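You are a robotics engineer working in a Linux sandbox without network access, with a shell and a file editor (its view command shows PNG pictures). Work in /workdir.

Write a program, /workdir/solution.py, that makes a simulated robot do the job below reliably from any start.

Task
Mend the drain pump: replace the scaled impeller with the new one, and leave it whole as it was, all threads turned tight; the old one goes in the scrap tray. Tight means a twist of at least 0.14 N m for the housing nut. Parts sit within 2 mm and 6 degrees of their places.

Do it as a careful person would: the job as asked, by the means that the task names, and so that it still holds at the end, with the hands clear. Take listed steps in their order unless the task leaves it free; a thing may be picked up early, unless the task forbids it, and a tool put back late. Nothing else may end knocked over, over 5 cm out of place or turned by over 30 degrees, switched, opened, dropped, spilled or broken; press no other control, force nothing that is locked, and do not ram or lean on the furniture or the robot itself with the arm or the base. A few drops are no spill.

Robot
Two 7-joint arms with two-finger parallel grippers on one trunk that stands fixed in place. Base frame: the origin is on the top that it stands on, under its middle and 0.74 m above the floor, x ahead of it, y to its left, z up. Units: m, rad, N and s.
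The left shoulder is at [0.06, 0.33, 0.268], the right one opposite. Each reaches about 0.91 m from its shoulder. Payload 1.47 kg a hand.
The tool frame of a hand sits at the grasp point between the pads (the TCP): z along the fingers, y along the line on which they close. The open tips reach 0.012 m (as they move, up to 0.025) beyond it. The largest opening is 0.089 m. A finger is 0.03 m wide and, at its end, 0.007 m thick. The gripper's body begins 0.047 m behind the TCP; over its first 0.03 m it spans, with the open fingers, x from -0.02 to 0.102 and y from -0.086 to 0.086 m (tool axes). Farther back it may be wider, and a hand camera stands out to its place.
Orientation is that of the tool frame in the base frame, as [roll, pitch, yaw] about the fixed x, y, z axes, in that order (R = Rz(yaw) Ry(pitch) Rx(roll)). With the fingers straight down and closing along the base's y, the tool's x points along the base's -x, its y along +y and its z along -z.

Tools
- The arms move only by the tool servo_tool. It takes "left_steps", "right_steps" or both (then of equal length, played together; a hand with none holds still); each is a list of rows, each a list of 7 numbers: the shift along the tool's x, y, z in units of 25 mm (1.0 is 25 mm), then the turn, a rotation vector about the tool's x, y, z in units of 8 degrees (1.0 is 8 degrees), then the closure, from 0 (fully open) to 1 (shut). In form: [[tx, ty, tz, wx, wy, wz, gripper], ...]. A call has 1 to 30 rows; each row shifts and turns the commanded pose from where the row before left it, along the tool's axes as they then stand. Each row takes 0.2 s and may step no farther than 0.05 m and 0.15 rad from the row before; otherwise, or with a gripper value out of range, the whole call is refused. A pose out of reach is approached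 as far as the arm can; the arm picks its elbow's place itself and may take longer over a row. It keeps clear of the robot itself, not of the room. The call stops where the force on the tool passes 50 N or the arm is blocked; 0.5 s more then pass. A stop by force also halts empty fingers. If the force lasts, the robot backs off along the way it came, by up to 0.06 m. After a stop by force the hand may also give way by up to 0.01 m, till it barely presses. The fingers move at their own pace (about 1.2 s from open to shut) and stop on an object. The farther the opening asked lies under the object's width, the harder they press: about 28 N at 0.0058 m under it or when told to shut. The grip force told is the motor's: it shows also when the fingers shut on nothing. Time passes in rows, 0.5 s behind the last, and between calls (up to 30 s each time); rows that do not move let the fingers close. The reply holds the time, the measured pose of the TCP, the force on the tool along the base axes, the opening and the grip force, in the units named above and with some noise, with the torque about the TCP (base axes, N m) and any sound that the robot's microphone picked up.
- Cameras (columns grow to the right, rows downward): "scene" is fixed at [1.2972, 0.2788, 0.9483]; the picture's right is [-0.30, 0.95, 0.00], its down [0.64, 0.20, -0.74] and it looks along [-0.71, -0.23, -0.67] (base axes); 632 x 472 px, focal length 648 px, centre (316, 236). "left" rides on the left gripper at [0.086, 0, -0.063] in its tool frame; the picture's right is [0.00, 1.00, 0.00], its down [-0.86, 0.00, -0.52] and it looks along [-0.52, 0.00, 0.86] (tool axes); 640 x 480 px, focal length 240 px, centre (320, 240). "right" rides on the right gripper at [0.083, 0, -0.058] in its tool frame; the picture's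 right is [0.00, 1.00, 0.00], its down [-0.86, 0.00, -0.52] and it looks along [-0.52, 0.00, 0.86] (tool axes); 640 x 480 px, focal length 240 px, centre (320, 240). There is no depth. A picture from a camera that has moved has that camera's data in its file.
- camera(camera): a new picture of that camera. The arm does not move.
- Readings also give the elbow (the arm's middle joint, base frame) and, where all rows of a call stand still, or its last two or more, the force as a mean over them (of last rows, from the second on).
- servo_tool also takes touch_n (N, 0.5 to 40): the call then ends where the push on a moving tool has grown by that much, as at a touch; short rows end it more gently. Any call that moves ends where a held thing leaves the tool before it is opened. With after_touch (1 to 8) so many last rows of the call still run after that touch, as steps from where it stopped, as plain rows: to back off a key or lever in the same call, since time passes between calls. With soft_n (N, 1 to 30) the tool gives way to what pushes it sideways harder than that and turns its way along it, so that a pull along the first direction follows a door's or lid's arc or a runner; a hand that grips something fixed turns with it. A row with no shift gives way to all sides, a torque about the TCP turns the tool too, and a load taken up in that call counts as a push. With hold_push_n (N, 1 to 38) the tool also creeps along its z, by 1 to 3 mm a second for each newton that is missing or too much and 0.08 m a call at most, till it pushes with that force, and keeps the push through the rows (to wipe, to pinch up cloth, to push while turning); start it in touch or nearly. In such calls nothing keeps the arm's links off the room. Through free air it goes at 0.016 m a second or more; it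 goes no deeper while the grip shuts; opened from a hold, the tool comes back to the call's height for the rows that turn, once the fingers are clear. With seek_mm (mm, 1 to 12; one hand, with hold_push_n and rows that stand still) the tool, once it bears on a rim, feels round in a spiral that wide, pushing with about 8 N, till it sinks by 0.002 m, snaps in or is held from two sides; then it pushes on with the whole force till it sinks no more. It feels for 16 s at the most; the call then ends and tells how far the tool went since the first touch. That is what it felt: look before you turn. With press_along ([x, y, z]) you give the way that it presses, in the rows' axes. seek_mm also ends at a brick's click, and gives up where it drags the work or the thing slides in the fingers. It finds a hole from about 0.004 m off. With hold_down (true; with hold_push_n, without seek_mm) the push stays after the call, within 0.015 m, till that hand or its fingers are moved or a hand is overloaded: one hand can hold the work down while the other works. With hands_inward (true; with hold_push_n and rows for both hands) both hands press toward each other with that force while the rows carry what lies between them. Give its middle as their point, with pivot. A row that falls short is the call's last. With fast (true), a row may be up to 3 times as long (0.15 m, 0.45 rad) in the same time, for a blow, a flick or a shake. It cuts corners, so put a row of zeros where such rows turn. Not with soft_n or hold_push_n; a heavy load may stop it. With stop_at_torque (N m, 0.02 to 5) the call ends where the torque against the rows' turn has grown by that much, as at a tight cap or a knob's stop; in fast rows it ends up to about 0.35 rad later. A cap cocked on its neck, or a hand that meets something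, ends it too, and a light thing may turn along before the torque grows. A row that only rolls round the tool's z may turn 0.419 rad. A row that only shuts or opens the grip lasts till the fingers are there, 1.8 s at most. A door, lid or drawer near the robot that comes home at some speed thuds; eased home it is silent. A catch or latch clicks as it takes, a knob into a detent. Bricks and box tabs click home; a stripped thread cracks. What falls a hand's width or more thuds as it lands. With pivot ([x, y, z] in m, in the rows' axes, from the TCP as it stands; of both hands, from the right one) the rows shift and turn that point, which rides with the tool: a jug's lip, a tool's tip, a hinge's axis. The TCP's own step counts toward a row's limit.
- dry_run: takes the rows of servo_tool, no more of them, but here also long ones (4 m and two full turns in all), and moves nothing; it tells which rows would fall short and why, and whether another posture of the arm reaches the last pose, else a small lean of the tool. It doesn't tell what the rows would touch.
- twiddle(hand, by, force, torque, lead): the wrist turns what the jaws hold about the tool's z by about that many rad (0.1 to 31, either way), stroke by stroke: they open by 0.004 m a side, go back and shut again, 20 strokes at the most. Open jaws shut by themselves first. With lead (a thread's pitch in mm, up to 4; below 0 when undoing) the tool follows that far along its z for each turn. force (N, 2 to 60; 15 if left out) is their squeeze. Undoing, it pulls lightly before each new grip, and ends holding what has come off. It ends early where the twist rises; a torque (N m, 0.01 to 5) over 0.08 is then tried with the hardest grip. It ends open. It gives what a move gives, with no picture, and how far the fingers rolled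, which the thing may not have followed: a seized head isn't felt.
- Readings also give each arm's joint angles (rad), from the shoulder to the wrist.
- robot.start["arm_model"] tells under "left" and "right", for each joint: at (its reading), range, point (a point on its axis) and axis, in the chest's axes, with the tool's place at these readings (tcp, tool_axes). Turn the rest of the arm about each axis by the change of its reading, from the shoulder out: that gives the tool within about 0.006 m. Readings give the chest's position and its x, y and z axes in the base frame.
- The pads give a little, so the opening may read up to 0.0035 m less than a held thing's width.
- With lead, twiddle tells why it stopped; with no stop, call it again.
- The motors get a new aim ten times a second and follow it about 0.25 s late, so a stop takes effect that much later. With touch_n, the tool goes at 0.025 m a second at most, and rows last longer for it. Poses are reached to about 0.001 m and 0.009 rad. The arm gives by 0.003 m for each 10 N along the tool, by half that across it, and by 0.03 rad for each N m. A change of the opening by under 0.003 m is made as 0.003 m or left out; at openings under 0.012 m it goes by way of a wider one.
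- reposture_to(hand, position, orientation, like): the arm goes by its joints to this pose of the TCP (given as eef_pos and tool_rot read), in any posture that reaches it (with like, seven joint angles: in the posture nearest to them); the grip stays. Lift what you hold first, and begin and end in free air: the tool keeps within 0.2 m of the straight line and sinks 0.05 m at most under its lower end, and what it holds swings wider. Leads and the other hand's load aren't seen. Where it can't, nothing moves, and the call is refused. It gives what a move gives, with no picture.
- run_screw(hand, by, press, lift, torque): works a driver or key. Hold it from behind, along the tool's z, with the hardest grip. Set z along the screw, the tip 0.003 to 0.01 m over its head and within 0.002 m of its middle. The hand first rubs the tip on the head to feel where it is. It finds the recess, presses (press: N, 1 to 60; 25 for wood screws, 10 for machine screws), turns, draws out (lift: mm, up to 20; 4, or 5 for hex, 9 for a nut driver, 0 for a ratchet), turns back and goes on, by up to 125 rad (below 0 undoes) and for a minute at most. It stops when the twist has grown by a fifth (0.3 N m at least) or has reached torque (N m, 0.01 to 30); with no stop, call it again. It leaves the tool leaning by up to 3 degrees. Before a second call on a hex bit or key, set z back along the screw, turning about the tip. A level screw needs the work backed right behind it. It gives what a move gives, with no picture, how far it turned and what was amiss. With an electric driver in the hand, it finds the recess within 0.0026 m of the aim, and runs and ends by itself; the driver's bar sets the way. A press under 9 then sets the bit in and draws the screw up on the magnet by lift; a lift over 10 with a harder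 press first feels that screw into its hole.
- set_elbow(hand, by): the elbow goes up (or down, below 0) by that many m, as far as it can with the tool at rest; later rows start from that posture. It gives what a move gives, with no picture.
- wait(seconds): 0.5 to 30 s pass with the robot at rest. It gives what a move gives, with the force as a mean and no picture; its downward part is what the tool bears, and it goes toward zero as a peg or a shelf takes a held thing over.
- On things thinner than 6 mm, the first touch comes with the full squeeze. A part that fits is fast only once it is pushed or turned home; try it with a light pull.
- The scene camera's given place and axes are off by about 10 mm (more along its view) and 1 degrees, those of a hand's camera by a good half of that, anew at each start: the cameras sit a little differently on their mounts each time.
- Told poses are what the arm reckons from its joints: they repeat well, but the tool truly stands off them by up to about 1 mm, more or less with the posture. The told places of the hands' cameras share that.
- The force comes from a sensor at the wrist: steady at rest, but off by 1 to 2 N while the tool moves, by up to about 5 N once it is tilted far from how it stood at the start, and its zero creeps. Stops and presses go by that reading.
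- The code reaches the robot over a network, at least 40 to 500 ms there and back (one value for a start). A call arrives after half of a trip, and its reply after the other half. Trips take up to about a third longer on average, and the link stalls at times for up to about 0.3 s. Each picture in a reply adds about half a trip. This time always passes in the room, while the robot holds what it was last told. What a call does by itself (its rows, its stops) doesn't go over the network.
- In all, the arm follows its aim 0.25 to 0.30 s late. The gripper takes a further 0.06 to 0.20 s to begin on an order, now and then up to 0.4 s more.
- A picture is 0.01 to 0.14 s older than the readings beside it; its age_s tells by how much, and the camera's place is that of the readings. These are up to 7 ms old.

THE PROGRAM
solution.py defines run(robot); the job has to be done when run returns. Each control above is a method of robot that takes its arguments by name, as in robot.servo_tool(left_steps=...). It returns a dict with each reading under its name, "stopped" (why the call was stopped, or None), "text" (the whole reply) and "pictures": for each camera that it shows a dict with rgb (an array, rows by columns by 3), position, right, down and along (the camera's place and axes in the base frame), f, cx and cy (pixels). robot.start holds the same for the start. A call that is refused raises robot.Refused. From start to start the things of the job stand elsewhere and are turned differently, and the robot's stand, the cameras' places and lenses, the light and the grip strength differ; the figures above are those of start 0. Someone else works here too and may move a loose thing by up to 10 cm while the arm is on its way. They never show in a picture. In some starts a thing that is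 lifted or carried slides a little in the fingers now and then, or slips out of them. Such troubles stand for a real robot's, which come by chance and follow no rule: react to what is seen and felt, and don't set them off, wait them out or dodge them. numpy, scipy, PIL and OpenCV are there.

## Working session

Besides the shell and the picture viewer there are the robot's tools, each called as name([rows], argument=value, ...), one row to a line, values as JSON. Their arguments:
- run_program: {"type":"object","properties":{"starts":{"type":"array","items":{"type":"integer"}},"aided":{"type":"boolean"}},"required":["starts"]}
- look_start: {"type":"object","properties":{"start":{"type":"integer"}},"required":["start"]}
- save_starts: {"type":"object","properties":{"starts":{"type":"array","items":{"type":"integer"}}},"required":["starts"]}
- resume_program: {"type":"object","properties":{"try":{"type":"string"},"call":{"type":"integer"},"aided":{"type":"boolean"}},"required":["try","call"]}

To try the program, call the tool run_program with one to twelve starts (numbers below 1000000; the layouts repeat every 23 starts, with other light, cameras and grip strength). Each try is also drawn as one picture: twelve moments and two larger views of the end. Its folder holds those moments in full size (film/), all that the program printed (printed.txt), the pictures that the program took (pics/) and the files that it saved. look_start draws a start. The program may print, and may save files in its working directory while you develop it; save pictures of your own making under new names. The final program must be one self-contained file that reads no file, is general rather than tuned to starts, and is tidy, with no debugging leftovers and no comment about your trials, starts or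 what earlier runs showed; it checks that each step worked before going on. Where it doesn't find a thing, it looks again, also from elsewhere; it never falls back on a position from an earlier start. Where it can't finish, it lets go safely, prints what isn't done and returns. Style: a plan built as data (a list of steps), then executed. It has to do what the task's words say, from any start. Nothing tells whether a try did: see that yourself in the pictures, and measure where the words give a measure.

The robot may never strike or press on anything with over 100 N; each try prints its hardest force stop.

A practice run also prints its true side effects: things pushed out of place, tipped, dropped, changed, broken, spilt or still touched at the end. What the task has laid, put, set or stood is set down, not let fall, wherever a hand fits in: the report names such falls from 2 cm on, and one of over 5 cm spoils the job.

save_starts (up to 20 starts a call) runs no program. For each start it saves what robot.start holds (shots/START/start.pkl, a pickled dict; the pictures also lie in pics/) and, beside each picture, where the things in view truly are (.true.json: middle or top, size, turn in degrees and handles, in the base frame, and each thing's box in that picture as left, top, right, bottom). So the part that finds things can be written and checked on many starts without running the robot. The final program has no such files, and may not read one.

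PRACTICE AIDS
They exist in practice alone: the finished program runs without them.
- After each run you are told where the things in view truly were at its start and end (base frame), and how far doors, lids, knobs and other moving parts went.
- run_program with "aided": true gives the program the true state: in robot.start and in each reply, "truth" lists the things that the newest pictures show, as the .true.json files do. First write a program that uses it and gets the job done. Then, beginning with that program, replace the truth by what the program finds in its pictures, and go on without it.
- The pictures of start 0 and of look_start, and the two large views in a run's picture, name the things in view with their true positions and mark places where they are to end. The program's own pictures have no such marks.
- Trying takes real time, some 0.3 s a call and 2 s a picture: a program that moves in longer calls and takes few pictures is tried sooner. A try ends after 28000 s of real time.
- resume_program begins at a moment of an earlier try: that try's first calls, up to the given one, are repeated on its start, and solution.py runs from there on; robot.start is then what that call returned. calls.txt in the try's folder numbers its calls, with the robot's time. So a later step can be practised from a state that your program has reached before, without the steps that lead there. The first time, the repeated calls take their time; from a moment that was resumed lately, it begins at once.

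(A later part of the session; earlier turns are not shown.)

```bash
cd /workdir; cat src/b_vision.py
```

```text
# ---------------------------------------------------------------------------- pictures

CELL = 0.004
GRID = np.stack(np.meshgrid(np.arange(-0.5, 1.0, CELL), np.arange(-1.0, 1.0, CELL), [0.0],
                            indexing="ij"), -1)[:, :, 0]
UNDER_ROBOT = np.mgrid[0:0.2:0.01, -0.45:0.45:0.01, 0:1].reshape(3, -1).T
LEAFLET_WIDTH, LEAFLET_DEPTH, LEAFLET_HEIGHT = 0.42, 0.193, 0.265
LEAFLET_LEAN = np.radians(30)


def blur(image, sigma):
    return cv2.GaussianBlur(np.asarray(image, np.float32), (0, 0), sigma)


def ramp(value, zero, one):
    return np.clip((value - zero) / (one - zero), 0, 1)


def disc(outer, inner=-1.0):
    size = int(np.ceil(outer))
    distance = np.hypot(*np.mgrid[-size:size + 1, -size:size + 1])
    return ((distance <= outer) & (distance > inner)).astype(np.float32)


def ring_mean(image, outer, inner=-1.0, cell=CELL):
    """The mean of a top-down image over a disc or ring round each of its cells."""
    kernel = disc(outer / cell, inner / cell)
    return cv2.filter2D(np.asarray(image, np.float32), -1, kernel / kernel.sum(),
                        borderType=cv2.BORDER_CONSTANT)


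def opened(mask, radius):
    kernel = disc(radius).astype(np.uint8)
    return cv2.morphologyEx(mask.astype(np.uint8), cv2.MORPH_OPEN, kernel) > 0


def distance_map(point, points=GRID):
    return np.hypot(points[..., 0] - point[0], points[..., 1] - point[1])


def peak(score, points=GRID):
    index = np.unravel_index(np.argmax(score), score.shape)
    return points[index].copy(), float(score[index])


def patch(centre, half, cell):
    """A level square of points round a centre."""
    steps = np.arange(-round(half / cell), round(half / cell) + 1) * cell
    return centre + np.stack(np.meshgrid(steps, steps, [0.0], indexing="ij"), -1)[:, :, 0]


class View:
    """A hand camera's picture, sorted by colour and tied to the base frame."""

    def __init__(self, picture, mount, ground=UNDER_ROBOT):
        left, _, right = np.linalg.svd([picture[axis] for axis in ("right", "down", "along")])
        self.told_axes = (left @ right).T
        self.told_eye = np.asarray(picture["position"], float)
        self.focal = picture["f"]
        self.middle = np.array([picture["cx"], picture["cy"]]) - 0.5
        self.mount = mount
        self.rgb = np.asarray(picture["rgb"], np.float32)
        self.sort_colours(ground)

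    def sort_colours(self, ground):
        """Rate each pixel against the brown of the table, sampled at the ground points."""
        log = np.log(blur(self.rgb, 0.8) + 3)
        sharp = log[..., 0] - log[..., 1], log[..., 1] - log[..., 2], log[..., 1]
        red, yellow, light = (blur(channel, 1.5) for channel in sharp)
        warm = (red > 0.1) & (red < 0.55) & (yellow > 0.06) & (yellow < 0.65)
        warm &= (red > 0.5 * yellow) & (red < 2 * yellow)
        bare = self.sample(opened(warm, 3), ground) > 0.99
        if bare.sum() > 30:
            usual = [np.median(self.sample(c, ground)[bare]) for c in (yellow - red, light)]
        else:
            usual = [np.median(c[warm]) if warm.any() else 0.0 for c in (yellow - red, light)]
        yellower, lighter = yellow - red - usual[0], light - usual[1]
        self.brown = warm & (yellower > -0.2) & (yellower / 0.2 + np.maximum(lighter, -0.1) / 0.9 < 0.9)
        self.floor = (yellow > 0.2) & (red > 0) & ~self.brown
        labels, _ = ndimage.label(opened(self.brown, 2))
        self.table = np.isin(labels, labels[opened(self.brown, 7)]) & (labels > 0)
        red, yellow, self.light = sharp[0], sharp[1], sharp[2] - usual[1]
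        self.grey = ramp(red, 0.1, 0.03) * ramp(red, -0.3, -0.2) * ramp(yellow, 0.25, 0.15)
        self.pale = self.grey * ramp(self.light, 0.1, 0.5)
        self.red = ramp(red - yellow, 0.2, 0.4)
        self.brass = ramp(yellow - red, 0.1, 0.3) * ramp(self.light, 0.0, 0.4)

    @property
    def eye(self):
        return self.told_eye + self.told_axes @ self.mount[:3]

    def project(self, points, mount=None):
        """Pixels of points; mount is the camera's shift and turn from where it is told to be."""
        mount = self.mount if mount is None else mount
        axes = self.told_axes @ Rotation.from_rotvec(mount[3:]).as_matrix()
        rays = (points - self.told_eye - self.told_axes @ mount[:3]) @ axes
        return rays[..., :2] / np.maximum(rays[..., 2:], 1e-3) * self.focal + self.middle

    def sample(self, image, points):
        """The image's values where it shows the points; zero outside it."""
        pixels = np.clip(self.project(points), -9, 2000).astype(np.float32)
        values = cv2.remap(np.asarray(image, np.float32), np.atleast_2d(pixels[..., 0]),
                           np.atleast_2d(pixels[..., 1]), cv2.INTER_LINEAR)
        return values.reshape(points.shape[:-1] + image.shape[2:])


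# ---------------------------------------------------------------------------- finding things from afar

def map_table(views):
    """How many views show bare table at each cell of the grid."""
    votes = sum(view.sample(view.table, GRID) for view in views)
    against = sum(view.sample(view.floor, GRID) for view in views)
    labels, _ = ndimage.label(opened((votes > 0.5) & (blur(votes, 2) > blur(against, 2)), 3))
    support = np.bincount(labels.ravel(), weights=(votes * (labels > 0)).ravel())
    return votes * (labels == np.argmax(support)) * (labels > 0)


def on_table(table):
    """The cells within the table's outline, whatever stands on them."""
    outline = np.zeros(table.shape, np.uint8)
    cells = cv2.findNonZero((table > 0).astype(np.uint8))
    if cells is not None:
        cv2.fillConvexPoly(outline, cv2.convexHull(cells), 1)
    return outline > 0


def spot_pump(views, table):
    """The pump shows as three brass blobs on a circle. Gives its middle, a nut's bearing, a score."""
    blobs = 0
    for view in views:
        brass = view.sample(view.brass, GRID + 0.088 * UP)
        blobs = blobs + np.clip(ring_mean(brass, 0.009) - ring_mean(brass, 0.03, 0.02), 0, 1)
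    blobs = blur(blobs, 1.0)
    covered = on_table(table) & (ring_mean(table > 0, 0.04) < 0.3)
    best = None, 0.0, 0.0
    for bearing in np.radians(np.arange(0, 120, 4)):
        shifts = np.rint(STUD_CIRCLE / CELL * heading(bearing + np.radians([0, 120, 240]))).astype(int)
        product = np.prod([np.roll(blobs, -shift[:2], (0, 1)) for shift in shifts], 0)
        middle, score = peak(np.cbrt(product) * covered)
        if score > best[2]:
            best = middle, bearing, score
    return best


def tray_score(views):
    return sum(ramp(ring_mean(view.sample(view.red, GRID + 0.018 * UP), 0.06), 0.3, 1.0) for view in views)


def impeller_score(views):
    """The new impeller shows as a pale disc with table all round it."""
    level = GRID + 0.008 * UP
    return sum(ring_mean(view.sample(view.pale, level), 0.019)
               * ramp(ring_mean(view.sample(view.brown, level), 0.046, 0.034), 0.6, 0.9) for view in views)


def spot_leaflet(table, pump):
    """The middle and yaw of the leaflet's front edge, from the gap that it leaves in the table."""
    bare = blur(table > 0, 1.5)
    along = np.linspace(-1, 1, 20) * (LEAFLET_WIDTH / 2 - 0.015)
    ends = np.array([-1, 1]) * (LEAFLET_WIDTH / 2 + 0.015)
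    probes = [(u, v, -1 / 60) for u in along for v in (0.012, 0.06, 0.12)]
    probes += [(u, -0.012, 1 / 40) for u in along] + [(u, v, 1 / 12) for u in ends for v in (0.01, 0.03, 0.05)]
    u, v, weights = np.array(probes).T

    def score(poses):
        x, y, yaw = poses.T[..., None]
        cos, sin = np.cos(yaw), np.sin(yaw)
        cells = [(x + cos * u - sin * v - GRID[0, 0, 0]) / CELL, (y + sin * u + cos * v - GRID[0, 0, 1]) / CELL]
        faces_pump = (pump[1] - y) * cos - (pump[0] - x) * sin < -0.05
        return ndimage.map_coordinates(bare, cells, order=1) @ weights * faces_pump[:, 0]

    borders = GRID[::3, ::3][np.abs(bare[::3, ::3] - 0.5) < 0.4]
    poses = np.array([(x, y, yaw) for x, y, _ in borders for yaw in np.radians(np.arange(0, 360, 6))])
    poses = poses[np.argsort(-np.concatenate([score(some) for some in np.array_split(poses, 20)]))[:20]]
    for step in (0.008, 0.004, 0.002):
        poses = (poses[:, None] + np.mgrid[-2:3, -2:3, -2:3].reshape(3, -1).T * [step, step, 4 * step]).reshape(-1, 3)
        poses = poses[np.argsort(-score(poses))[:4]]
    return poses[0] if score(poses[:1])[0] > 0.6 else None


# ---------------------------------------------------------------------------- measuring from close by
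# Each locator gives the foot and the yaw of an upright thing within an area, or None.

FINE = 0.0004


@dataclass
class Area:
    """Where to look for a foot: within reach of a point and level with it, but not at taken places."""
    middle: np.ndarray
    reach: float
    taken: list = field(default_factory=list)
    yaw: float = None            # the thing's yaw, where that is roughly known

    def points(self, height, margin, cell=FINE):
        return patch(self.middle + height * UP, self.reach + margin, cell)

    def peak(self, score, points):
        allowed = distance_map(self.middle, points) < self.reach
        for place in self.taken:
            allowed &= distance_map(place, points) > 0.015
        return peak(score * allowed, points)


def fine_mean(image, outer, inner=-1.0):
    return ring_mean(image, outer, inner, FINE)


def rim_step(image, radius):
    """How much brighter a fine top-down image is just inside a circle than just outside it."""
    return fine_mean(image, radius, radius - 0.0016) - fine_mean(image, radius + 0.0016, radius)


def bore_middle(view, near, radius):
    """The middle of a dark bore in a bright level face."""
    for _ in range(3):
        points = patch(near, radius + 0.0025, FINE / 2)
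        out = distance_map(near, points) - radius
        value = view.sample(view.rgb[..., :2].mean(-1), points)
        face, bore = np.median(value[(out > 0.0012) & (out < 0.0022)]), value[out < -radius / 2].mean()
        weight = ramp((face - value) / max(face - bore, 1.0), 0.3, 0.7) * (out < 0.002)
        if weight.any():
            near = np.tensordot(weight, points, 2) / weight.sum()
    return near


def locate_nut(view, area):
    points = area.points(NUT.height, 0.012)
    light = view.sample(view.light, points)
    bore = fine_mean(light, 0.0085, 0.0045) - fine_mean(light, 0.0022)
    bright = ramp(fine_mean(ramp(light, 0.0, 0.3), 0.0085, 0.0045), 0.7, 0.95)
    brass = ramp(fine_mean(view.sample(view.brass, points), 0.011, 0.004), 0.0, 0.15)
    top, score = area.peak(bore * bright * (0.3 + 0.7 * brass), points)
    return (bore_middle(view, top, 0.0027) - NUT.height * UP, 0.0) if score > 0.12 else None


def locate_housing(view, area):
    points = area.points(0.005, 0.07)
    flange = fine_mean(view.sample(view.pale, points), 0.06, 0.04)
    middle, score = area.peak(rim_step(view.sample(view.light, points), 0.063) * ramp(flange, 0.2, 0.5), points)
    if score < 0.1:
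        return None
    yaws = np.radians(np.arange(0, 360, 0.5)) if area.yaw is None else area.yaw + np.radians(np.arange(-20, 20, 0.5))
    holes = middle + STUD_CIRCLE * heading(yaws[:, None] + STUD_ANGLES)
    around = holes[..., None, :] + 0.0065 * heading(np.arange(8) * np.pi / 4)
    face = np.sort(view.sample(view.light, around.reshape(len(yaws), -1, 3)).reshape(-1, 3, 8))[..., 1]
    darkness = np.clip(face - view.sample(view.light, holes), 0, 0.8)
    outlet = middle + 0.012 * UP + np.linspace(0.05, 0.074, 7)[:, None] * heading(yaws)[:, None]
    best = np.argmax(darkness.sum(1) + 0.3 * view.sample(view.pale, outlet).mean(1))
    seen = darkness[best] > 0.25
    if seen.sum() < 2:
        return None
    found = np.array([bore_middle(view, hole, 0.0035) for hole in holes[best, seen]])

    def misfit(guess):
        return (guess[:2] + STUD_CIRCLE * heading(guess[2] + STUD_ANGLES[seen])[:, :2] - found[:, :2]).ravel()

    fit = least_squares(misfit, np.r_[middle[:2], yaws[best]], x_scale=1e-3).x
    return at_height(fit, area.middle[2]), fit[2]


def locate_impeller(view, area):
    points = area.points(0.0015, 0.027)
    pale = view.sample(view.pale, points)
    rim = rim_step(view.sample(view.light, points), IMPELLER.radius) + rim_step(pale, IMPELLER.radius)
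    middle, score = area.peak(rim * ramp(fine_mean(pale, 0.023), 0.1, 0.4), points)
    if score < 0.2:
        return None
    pose = np.array([middle[0], middle[1], 0.0])
    for steps in (np.mgrid[0:1, 0:1, 0:60], np.mgrid[-8:9, -8:9, -4:5]):
        poses = pose + steps.reshape(3, -1).T * [0.0002, 0.0002, np.radians(1)]
        pose = poses[np.argmax(vane_score(view, poses, area.middle[2]))]
    return at_height(pose, area.middle[2]), pose[2]


def vane_score(view, poses, level):
    """How well the tops of the six vanes show as bright lines, for rows of x, y and yaw."""
    yaws = poses[:, 2:] + np.repeat(np.arange(6) * np.pi / 3, 8)
    middles = np.c_[poses[:, :2], np.full(len(poses), level + VANE_HEIGHT)]
    tops = middles[:, None] + np.tile(np.linspace(0.011, 0.023, 8), 6)[:, None] * heading(yaws)
    left, top, right = (view.sample(view.light, tops + aside * heading(yaws + np.pi / 2)) for aside in (-0.002, 0, 0.002))
    return np.clip(top - np.maximum(left, right), -0.1, 0.2).mean(1)


def locate_scaled(view, area):
    """The scaled impeller shows as a mottled disc on an even ground."""
    points = area.points(0.008, 0.036)
    mottled = view.sample(ramp(np.abs(view.light - blur(view.light, 3)), 0.04, 0.15), points)
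    middle, score = area.peak(fine_mean(mottled, 0.024) - fine_mean(mottled, 0.035, 0.028), points)
    return (at_height(middle, area.middle[2]), 0.0) if score > 0.25 else None


def locate_tray(view, area):
    cell = 0.001
    points = area.points(0.02, 0.09, cell)
    labels, _ = ndimage.label(opened(view.sample(view.red, points) > 0.5, 2))
    sizes = np.bincount(labels.ravel())[1:] * cell ** 2
    if not (sizes > 0.005).any():
        return None
    middle, sides, _ = cv2.minAreaRect((points[labels == 1 + np.argmax(sizes)][:, :2] / cell).astype(np.float32))
    whole = np.abs(np.sort(sides) * cell - TRAY_SIZE).max() < 0.018
    return (at_height(middle, 0.0) * cell, 0.0) if whole else None


def nut_seats(middle, yaw):
    return at_height(middle, NUT.seat) + STUD_CIRCLE * heading(yaw + STUD_ANGLES)


def calibrate(views, middle, yaw, doubt):
    """Fit the camera's mount, and the pump's middle and outlet yaw, to the nuts in the views.

    doubt is how far the given middle may be off. Gives the three, or None where they don't fit.
    """
    sightings = []
    for view in views:
        nuts = [locate_nut(view, Area(seat, 0.04)) for seat in nut_seats(middle, yaw)]
        sightings += [(view, index, view.project(nut[0] + NUT.height * UP)) for index, nut in enumerate(nuts) if nut]
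    if len(sightings) < 8:
        return None

    def misfit(guess, turn):
        tops = np.roll(nut_seats(guess[6:8], guess[8]), turn, 0) + NUT.height * UP
        seen = [view.project(tops[index], guess[:6]) - pixel for view, index, pixel in sightings]
        return np.concatenate(seen + [guess[:3] * 20, guess[3:6] * 15, (guess[6:8] - middle[:2]) * 0.2 / doubt])

    fits = []
    for turn in range(3):
        start = np.r_[np.zeros(6), middle[:2], yaw + turn * 2 * np.pi / 3]
        fits.append(least_squares(misfit, start, args=(turn,), loss="soft_l1", f_scale=0.5, x_scale=1e-3))
    best = min(fits, key=lambda fit: fit.cost)
    if np.percentile(np.abs(best.fun[:2 * len(sightings)]), 75) > 1.0:
        return None
    return best.x[:6], at_height(best.x[6:8], 0.0), best.x[8]
```

```bash
cd /workdir; cat src/c_motion.py
```

```text
# ---------------------------------------------------------------------------- keeping clear

POLE = np.array([(-0.012 - 0.26 * (z - 0.1), 0.0, z, 0.028) for z in np.arange(0.12, 0.9, 0.025)]
                + [(x, 0.0, 0.112, 0.03) for x in np.arange(-0.07, 0.04, 0.021)])
POLE_FOOT = Thing("pole", np.zeros(3), 0.052, 0.09)
BASE_RADIUS, BASE_HEIGHT = 0.068, 0.3
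ARM_MARGIN = 0.035            # the robot keeps its arms this far apart
FINGERTIP = 0.025             # beyond the TCP, with the jaws nearly shut
WIDEST = 0.0888
UNKNOWN_HEIGHT = 0.29         # what may stand on the table before it has been surveyed


def ball_gap(centres, balls):
    return (np.linalg.norm(centres[..., None, :] - balls[:, :3], axis=-1) - balls[:, 3]).min(-1)


def cylinder_gap(centres, thing):
    out = np.linalg.norm(centres[..., :2] - thing.foot[:2], axis=-1) - thing.radius
    over = centres[..., 2] - thing.foot[2] - thing.height
    return np.hypot(np.maximum(out, 0), np.maximum(over, 0)) + np.minimum(np.maximum(out, over), 0)


def leaflet_gap(centres, leaflet):
    """Distance from the wedge that the leaflet and its stand fill, less a margin."""
    x, y, yaw = leaflet
    relative = centres - (x, y, 0.0)
    along, behind, z = relative @ heading(yaw), relative @ heading(yaw + np.pi / 2), relative[..., 2]
    slope = LEAFLET_DEPTH / LEAFLET_HEIGHT - np.tan(LEAFLET_LEAN)
    profile = np.max([z * np.sin(LEAFLET_LEAN) - behind * np.cos(LEAFLET_LEAN),
                      (behind - LEAFLET_DEPTH + slope * z) / np.hypot(1, slope), z - LEAFLET_HEIGHT], 0)
    beside = np.abs(along) - LEAFLET_WIDTH / 2
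    return np.where((profile > 0) & (beside > 0), np.hypot(profile, beside), np.maximum(profile, beside)) - 0.015


def hand_balls(opening, kind):
    """Balls (x, y, z, radius; tool frame) that cover the wrist, the hand and the part it holds."""
    jaw = max(opening, kind.neck if kind else 0.0) / 2
    balls = [(0, 0, -0.21, 0.055), (0, 0, -0.16, 0.052), (0, 0, -0.1, 0.05), (0.072, 0, -0.078, 0.036)]
    for side in (-1, 1):
        balls += [(0, side * (0.03 + 0.46 * jaw), -0.085, 0.036), (0, side * (jaw + 0.016), -0.035, 0.022),
                  (0, side * (jaw + 0.006), -0.006, 0.017),
                  (0.008, side * (jaw + 0.003), 0.017, 0.008), (-0.008, side * (jaw + 0.003), 0.017, 0.008)]
    if kind:
        size = min(kind.radius, 0.018)
        around = (kind.radius - size) * heading(np.arange(12) * np.pi / 6)
        balls += [(x, y, FINGERTIP + kind.pinch - size + 0.002, size) for x, y, _ in around]
    return np.array(balls, float)


class Room:
    """What is known to stand round the arms."""

    def __init__(self):
        self.arms = []
        self.table = None
        self.leaflet = None
        self.pump = None
        self.tray = None
        self.parts = []

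    def other(self, arm):
        return self.arms[1 - self.arms.index(arm)]

    def things(self):
        loose = [part for part in self.parts if part.place == "table"]
        return [thing for thing in [self.pump, self.tray] + loose if thing is not None]

    def clearance(self, points, things):
        """How far points are from the pole, the leaflet and the given things."""
        gaps = [ball_gap(points, POLE)] + [cylinder_gap(points, thing) for thing in [POLE_FOOT, *things]]
        if self.leaflet is not None:
            gaps.append(leaflet_gap(points, self.leaflet))
        return np.min(gaps, 0)

    def gaps(self, arm, joints, opening, ignore=(), other_parked=True):
        """For each set of joint angles, the least gap between the arm and anything else."""
        centres, radii = arm.balls(joints, opening)
        other = self.other(arm)
        other_centres, other_radii = other.balls((other.parking if other_parked else other.joints)[None], WIDEST)
        gaps = self.clearance(centres, [other.base] + [thing for thing in self.things() if thing not in ignore])
        gaps = np.minimum(gaps, ball_gap(centres, np.c_[other_centres[0], other_radii + ARM_MARGIN]))
        hand = slice(arm.LINK_BALLS, None)
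        gaps[:, hand] = np.minimum(gaps[:, hand], cylinder_gap(centres[:, hand], arm.base))
        if self.table is None:
            gaps[:, hand] = np.minimum(gaps[:, hand], centres[:, hand, 2] - UNKNOWN_HEIGHT)
        return (gaps - radii).min(1)


# ---------------------------------------------------------------------------- the arms

SWIVELS = (0.0, -0.5, 0.5, -1.0)      # settings of the third joint, which swings the elbow aside
TRAVEL_HEIGHTS = np.arange(0.10, 0.43, 0.02)
DETOURS = np.vstack([size * heading(np.arange(8) * np.pi / 4) for size in (0.06, 0.14)])
PARKINGS = ((1.95, -0.95), (-2.2, -0.95))    # first joint and bearing of the hand
ROLL_ROW = 0.41
WIDEST_ROLL = 2.4
LEAN = 0.25                           # of the upper arm, outwards, while the hand is raised


class Link:
    """The robot, with its latest readings."""

    def __init__(self, robot):
        self.robot = robot
        self.readings = robot.start

    def call(self, tool, **arguments):
        try:
            reply = getattr(self.robot, tool)(**arguments)
        except self.robot.Refused as refusal:
            raise Refusal(f"{tool} was refused: {refusal}") from None
        if "left_eef_pos" in reply:
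            self.readings = reply
        return reply


class Arm:
    """One arm: its readings, its kinematics and its moves."""
    LINK_BALLS = 10

    def __init__(self, name, link, room):
        self.name, self.link, self.room = name, link, room
        start = link.robot.start
        model, chest = start["arm_model"][name], np.array(start["chest position"])
        self.zero = np.array(model["at"])
        self.limits = np.array(model["range"]).T
        self.pivots = np.array(model["point"]) + chest
        self.hinges = np.array(model["axis"]) / np.linalg.norm(model["axis"], axis=1, keepdims=True)
        self.zero_pose = np.array(model["tcp"]) + chest, np.array(model["tool_axes"]).T
        self.side = np.sign(self.hinges[0, 2])
        self.base = Thing(name + " base", at_height(self.pivots[0], 0.0), BASE_RADIUS, BASE_HEIGHT)
        self.mount = np.zeros(6)
        self.opening = WIDEST
        self.hold = None
        self.aim = self.point, self.axes
        self.parking = self.raised(*PARKINGS[0]).joints
        self.parked = False
        self.calibrated = False

    def reading(self, key):
        return np.array(self.link.readings[f"{self.name}_{key}"], float)

    @property
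    def point(self):
        return self.reading("eef_pos")

    @property
    def axes(self):
        return Rotation.from_euler("xyz", self.reading("tool_rot")).as_matrix()

    @property
    def joints(self):
        return self.reading("joint angles")

    @property
    def force(self):
        return self.reading("contact_force")

    @property
    def twist(self):
        return float(self.reading("torque")[2])

    def bearing(self, point):
        """A point's direction from the arm's base; it counts inwards from straight ahead."""
        return self.side * float(np.arctan2(*(point - self.base.foot)[1::-1]))

    def grips(self, kind):
        return abs(self.reading("gripper_width") - kind.neck) < 0.003

    # kinematics

    def forward(self, joints):
        """The joints' pivots and hinges and the tool's point and axes, for rows of joint angles."""
        turn, shift = np.tile(np.eye(3), (len(joints), 1, 1)), np.zeros((len(joints), 3))
        pivots, hinges = [], []
        for pivot, hinge, angle in zip(self.pivots, self.hinges, (joints - self.zero).T):
            pivots.append(turn @ pivot + shift)
            hinges.append(turn @ hinge)
            turn = turn @ Rotation.from_rotvec(angle[:, None] * hinge).as_matrix()
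            shift = pivots[-1] - turn @ pivot
        return np.stack(pivots, 1), np.stack(hinges, 1), turn @ self.zero_pose[0] + shift, turn @ self.zero_pose[1]

    def inverse(self, points, axes, seeds, keep_swivel=False):
        """Joint angles near the seeds for tool poses, and which of the poses they reach."""
        joints, free = np.array(seeds, float), [joint for joint in range(7) if joint != 2 or not keep_swivel]
        for _ in range(25):
            pivots, hinges, tool, tool_axes = self.forward(joints)
            error = np.c_[points - tool, 0.3 * Rotation.from_matrix(axes @ tool_axes.swapaxes(1, 2)).as_rotvec()]
            if np.abs(error).max() < 1e-4:
                break
            rates = np.concatenate([np.cross(hinges, tool[:, None] - pivots), 0.3 * hinges], 2)[:, free]
            step = np.linalg.solve(rates @ rates.swapaxes(1, 2) + 1e-4 * np.eye(len(free)), rates @ error[..., None])[..., 0]
            joints[:, free] += step / np.maximum(1, np.abs(step).max(1, keepdims=True) / 0.4)
        joints[:, 6] = wrap(joints[:, 6])
        inside = ((joints > self.limits[0] + 0.02) & (joints < self.limits[1] - 0.02)).all(1)
        return joints, inside & (np.abs(error).max(1) < 1e-3) & (joints[:, 3] > 0.6)

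    def seeds(self, points, axes, swivel):
        bearing = np.arctan2(*(points - self.base.foot).T[1::-1])
        seeds = np.tile([0.0, 0.0, swivel, 2.0, 0.0, 1.2, 0.0], (len(points), 1))
        seeds[:, 0] = self.side * bearing - 0.8 * swivel
        seeds[:, 6] = self.side * wrap(bearing - np.arctan2(axes[:, 1, 0], axes[:, 0, 0]))
        return seeds

    def balls(self, joints, opening):
        """Centres and radii of balls that cover the links, and then the hand."""
        pivots, hinges, tool, axes = self.forward(joints)
        shoulder, elbow, wrist = pivots[:, 1], pivots[:, 3], pivots[:, 5]
        links = [shoulder + 0.085 * self.side * hinges[:, 1], elbow - 0.06 * self.side * hinges[:, 3]]
        links += [shoulder + share * (elbow - shoulder) for share in (0.35, 0.7, 1.0)]
        links += [wrist - back * hinges[:, 4] * self.side for back in (0.34, 0.27, 0.2, 0.13, 0.065)]
        hand = hand_balls(opening, self.hold and self.hold.part.kind)
        centres = [np.stack(links + [wrist], 1), tool[:, None] + hand[:, :3] @ axes.swapaxes(1, 2)]
        return np.concatenate(centres, 1), np.r_[[0.052] * (self.LINK_BALLS + 1), hand[:, 3]]

    def postures(self, poses, opening, ignore=(), rises=(0.03, 0.06, 0.1), least=0.004):
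        """The postures, best first, that take one of the tool poses and can rise straight from it."""
        points, axes = (np.array(column) for column in zip(*poses))
        seeds = np.vstack([self.seeds(points, axes, swivel) for swivel in SWIVELS])
        points, axes = np.tile(points, (len(SWIVELS), 1)), np.tile(axes, (len(SWIVELS), 1, 1))
        joints, good = self.inverse(points, axes, seeds, keep_swivel=True)
        good &= (np.abs(joints[:, 6]) < 2.8) & (joints[:, 3] > 1.05) & (joints[:, 3] < 3.05)
        gaps = np.where(good, self.room.gaps(self, joints, opening, ignore), -1.0)
        for rise in rises:
            left = gaps > least
            if left.any():
                above, good = self.inverse(points[left] + rise * UP, axes[left], joints[left])
                gaps[left] = np.minimum(gaps[left], np.where(good, self.room.gaps(self, above, opening, ignore), -1.0))
        cost = 3 * ramp(gaps, 0.03, 0.0) + 0.6 * np.abs(joints[:, 2]) + 4 * np.abs(axes[:, 2, 0])
        cost += 0.1 * joints[:, 6] ** 2 + 0.1 * np.abs(joints[:, 6] - self.joints[6])
        return [Posture(points[i], axes[i], joints[i]) for i in np.argsort(cost) if gaps[i] > least]

    def turning_room(self, point):
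        """The upright posture at a nut that leaves most room to roll, and how far it may each way."""
        rolls = np.arange(-2.7, 2.71, 0.1)
        best, best_worth = (None, 0.0), 0.0
        for swivel in SWIVELS:
            points = point + np.array([0.0, 0.035, 0.07])[:, None] * UP
            axes = np.tile(pointing_down(self.side * self.bearing(point)), (3, 1, 1))
            joints, good = self.inverse(points, axes, self.seeds(points, axes, swivel), keep_swivel=True)
            rolled = np.repeat(joints[:, None], len(rolls), 1)
            rolled[..., 6] = rolls
            gaps = self.room.gaps(self, rolled.reshape(-1, 7), NUT.opening, [self.room.pump]).reshape(3, -1).min(0)
            spare = ndimage.distance_transform_edt(np.r_[0, gaps > 0.002, 0])[1:-1] * 0.1 - 0.1
            worth = (np.minimum(spare, WIDEST_ROLL) - 0.02 * np.abs(rolls) - 0.2 * abs(swivel)) * good.all()
            middle = np.argmax(worth)
            if worth[middle] > best_worth:
                yaw = yaw_of(self.forward(rolled[0, [middle]])[3][0])
                best = Posture(point, pointing_down(yaw), rolled[0, middle]), float(min(spare[middle], WIDEST_ROLL))
                best_worth = worth[middle]
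        return best

    # moves

    def row(self, shift=(0, 0, 0), turn=(0, 0, 0)):
        closure = 1 - self.opening / WIDEST
        return [float(value) for value in (*np.divide(shift, 0.025), *np.degrees(turn) / 8, closure)]

    def rows_through(self, points, axes):
        """Rows that take the aim through a series of tool poses."""
        froms = np.vstack([[self.aim[0]], points[:-1]]), np.vstack([[self.aim[1]], axes[:-1]])
        return [self.row((point - last) @ stand, Rotation.from_matrix(stand.T @ pose).as_rotvec())
                for point, pose, last, stand in zip(points, axes, *froms)]

    def line(self, point, axes=None, pace=0.03):
        """Rows that take the tool straight to a point, by at most pace each, while it turns to the axes."""
        here, now = self.aim
        turn = np.zeros(3) if axes is None else Rotation.from_matrix(now.T @ axes).as_rotvec()
        count = int(max(np.linalg.norm(point - here) / pace, np.linalg.norm(turn) / 0.14)) + 1
        shares = np.arange(1, count + 1)[:, None] / count
        return self.rows_through(here + shares * (point - here), now @ Rotation.from_rotvec(shares * turn).as_matrix())

    def roll(self, angle, pace=ROLL_ROW):
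        """Rows that turn the downward tool about itself; angles above zero undo a nut."""
        count = int(abs(angle) / pace) + 1
        return [self.row(turn=(0, 0, -angle / count))] * count

    def jaws(self, opening):
        self.opening = opening
        return [self.row()]

    def still(self):
        """Rows in which the arm catches up with its aim."""
        return [self.row()] * 2

    def play(self, rows, **guards):
        """Run rows. True where a guard ended them; any other stop is trouble."""
        for first in range(0, len(rows), 30):
            point, axes = self.aim
            for row in np.array(rows[first:first + 30]):
                point = point + axes @ row[:3] * 0.025
                axes = axes @ Rotation.from_rotvec(np.radians(row[3:6]) * 8).as_matrix()
            stop = self.send("servo_tool", (point, axes), **{self.name + "_steps": rows[first:first + 30]}, **guards)
            if stop and (not guards or "blocked" in stop):
                raise Trouble(f"the {self.name} arm was {stop}")
            if stop:
                return True
        return False

    def send(self, tool, aim, **arguments):
        """Call a tool that moves the arm to a new aim; gives why it was stopped, if it was."""
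        stop = self.link.call(tool, **arguments)["stopped"]
        lost = stop or "hold_push_n" in arguments or np.linalg.norm(aim[0] - self.point) > 0.004
        self.aim, self.parked = (self.point, self.axes) if lost else aim, False
        self.check_hold()
        return stop

    def check_hold(self):
        if self.hold and self.reading("gripper_width") < self.hold.part.kind.neck - 0.006:
            part, self.hold = self.hold.part, None
            part.foot, part.place = at_height(self.point, 0.0), "lost"
            raise Trouble(f"the {part.name} slipped out of the fingers")

    def release(self):
        self.hold = None
        self.play(self.jaws(min(WIDEST, max(self.opening, float(self.reading("gripper_width")) + 0.012))))

    def move(self, point, axes=None, pace=0.03, **guards):
        """Go straight to a pose. True where a guard ended the move."""
        for _ in range(2):
            if self.play(self.line(point, axes, pace) + [self.row()], **guards):
                return True
            if np.linalg.norm(point - self.point) < 0.003:
                return False
        raise Trouble(f"the {self.name} arm falls short")

    def shift(self, shift, pace=0.03, **guards):
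        return self.move(self.aim[0] + shift, pace=pace, **guards)

    def way_is_clear(self, stops):
        path = np.vstack([np.linspace(a, b, 16) for a, b in zip(stops, stops[1:])])
        gaps = self.room.gaps(self, path, self.opening, other_parked=False)
        heights = self.forward(path)[2][:, 2]
        return (gaps.min() > max(0.001, min(0.012, gaps[0] - 0.002, gaps[-1] - 0.002))
                and heights.min() > min(heights[0], heights[-1], 0.15) - 0.03)

    def swing(self, goal):
        """Go to joint angles, in arcs that are short enough to stay near their chords."""
        if np.abs(goal - self.joints).max() < 0.01:
            return
        count = int(np.abs(goal - self.joints)[:4].max() / 1.3) + 1
        for joints in np.linspace(self.joints, goal, count + 1)[1:]:
            steps = int(np.abs(joints - self.joints).sum() / 0.07) + 1
            _, _, points, axes = self.forward(np.linspace(self.joints, joints, steps + 1)[1:])
            try:
                stop = self.send("reposture_to", (points[-1], axes[-1]), hand=self.name, position=points[-1].tolist(),
                                 orientation=Rotation.from_matrix(axes[-1]).as_euler("xyz").tolist(), like=joints.tolist())
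            except Refusal:
                stop = self.play(self.rows_through(points, axes) + [self.row()])
            if stop:
                raise Trouble(f"the {self.name} arm was {stop}")

    def column(self, point, axes, seed):
        """The heights that the tool reaches from a point straight up, each with its joint angles."""
        heights = np.r_[point[2], TRAVEL_HEIGHTS[TRAVEL_HEIGHTS > point[2] + 0.01]]
        joints, good = self.inverse(np.array([at_height(point, height) for height in heights]),
                                    np.tile(axes, (len(heights), 1, 1)), np.tile(seed, (len(heights), 1)))
        count = max(1, int(np.cumprod(good).sum()))
        return list(zip(heights[:count], joints[:count]))

    def routes(self, point, goal):
        """Ways to a point over a posture, the plainest first: a height to rise to and joint angles to pass."""
        here, legs = self.point, []
        columns = self.column(here, self.axes, self.joints), self.column(point, goal.axes, goal.joints)
        for level in sorted({height for column in columns for height, _ in column}):
            (height, first), (_, last) = ([column[0], *(stop for stop in column if stop[0] <= level)][-1]
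                                          for column in columns)
            legs.append((height, first, last))
            yield height, [first, last]
        for height, first, last in legs:
            yield height, [first, self.raised(first[0], self.bearing(here), first[6]).joints,
                           self.raised(last[0], self.bearing(point), last[6]).joints, last]
        for height, first, last in legs[1::2]:
            _, _, middle, axes = self.forward((first + last)[None] / 2)
            vias, good = self.inverse(middle + DETOURS, np.repeat(axes, len(DETOURS), 0),
                                      np.tile((first + last) / 2, (len(DETOURS), 1)))
            for via in vias[good]:
                for roll in (via[6], first[6], last[6]):
                    yield height, [first, np.r_[via[:6], roll], last]

    def travel(self, goals, rise=0.0):
        """Rise, swing over and come down to some way above the first posture that has a clear way; gives it."""
        for goal in goals[:5]:
            point = goal.point + rise * UP
            for height, stops in self.routes(point, goal):
                if self.way_is_clear(stops):
                    if height > self.point[2] + 0.002:
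                        self.move(at_height(self.aim[0], height))
                    for stop in stops[1:]:
                        self.swing(stop)
                    if np.linalg.norm(point - self.aim[0]) + np.abs(goal.axes - self.aim[1]).max() > 0.001:
                        self.move(point, goal.axes)
                    return goal
        raise Trouble(f"the {self.name} arm has no clear way")

    def raised(self, shoulder, bearing, roll=0.0):
        """The posture with the forearm level and the hand high over the table, pointing down."""
        lean, swivel = -np.copysign(LEAN, shoulder), bearing - shoulder
        joints = np.array([[shoulder, lean, swivel, 1.57 - lean * np.cos(swivel), 0.0, 1.57, roll]])
        for _ in range(5):
            _, hinges, point, axes = self.forward(joints)
            fingers = axes[0, :, 2]
            joints[0, 4:6] += np.linalg.lstsq(np.cross(hinges[0, 4:6], fingers).T, -UP - fingers, rcond=None)[0]
        return Posture(point[0], axes[0], joints[0])

    def park(self):
        """Stand aside, with the shoulder's bulge turned away from the middle of the table."""
        if self.parked:
            return
        for shoulder, bearing in PARKINGS:
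            try:
                self.travel([self.raised(shoulder, bearing)])
            except Trouble:
                continue
            self.parking, self.parked = self.joints, True
            return
        raise Trouble(f"the {self.name} arm cannot stand aside")

    def look(self):
        picture = self.link.call("camera", camera=self.name)["pictures"][self.name]
        if self.room.table is None:
            return View(picture, self.mount)
        return View(picture, self.mount, GRID[::4, ::4][self.room.table[::4, ::4] > 1.5])
```

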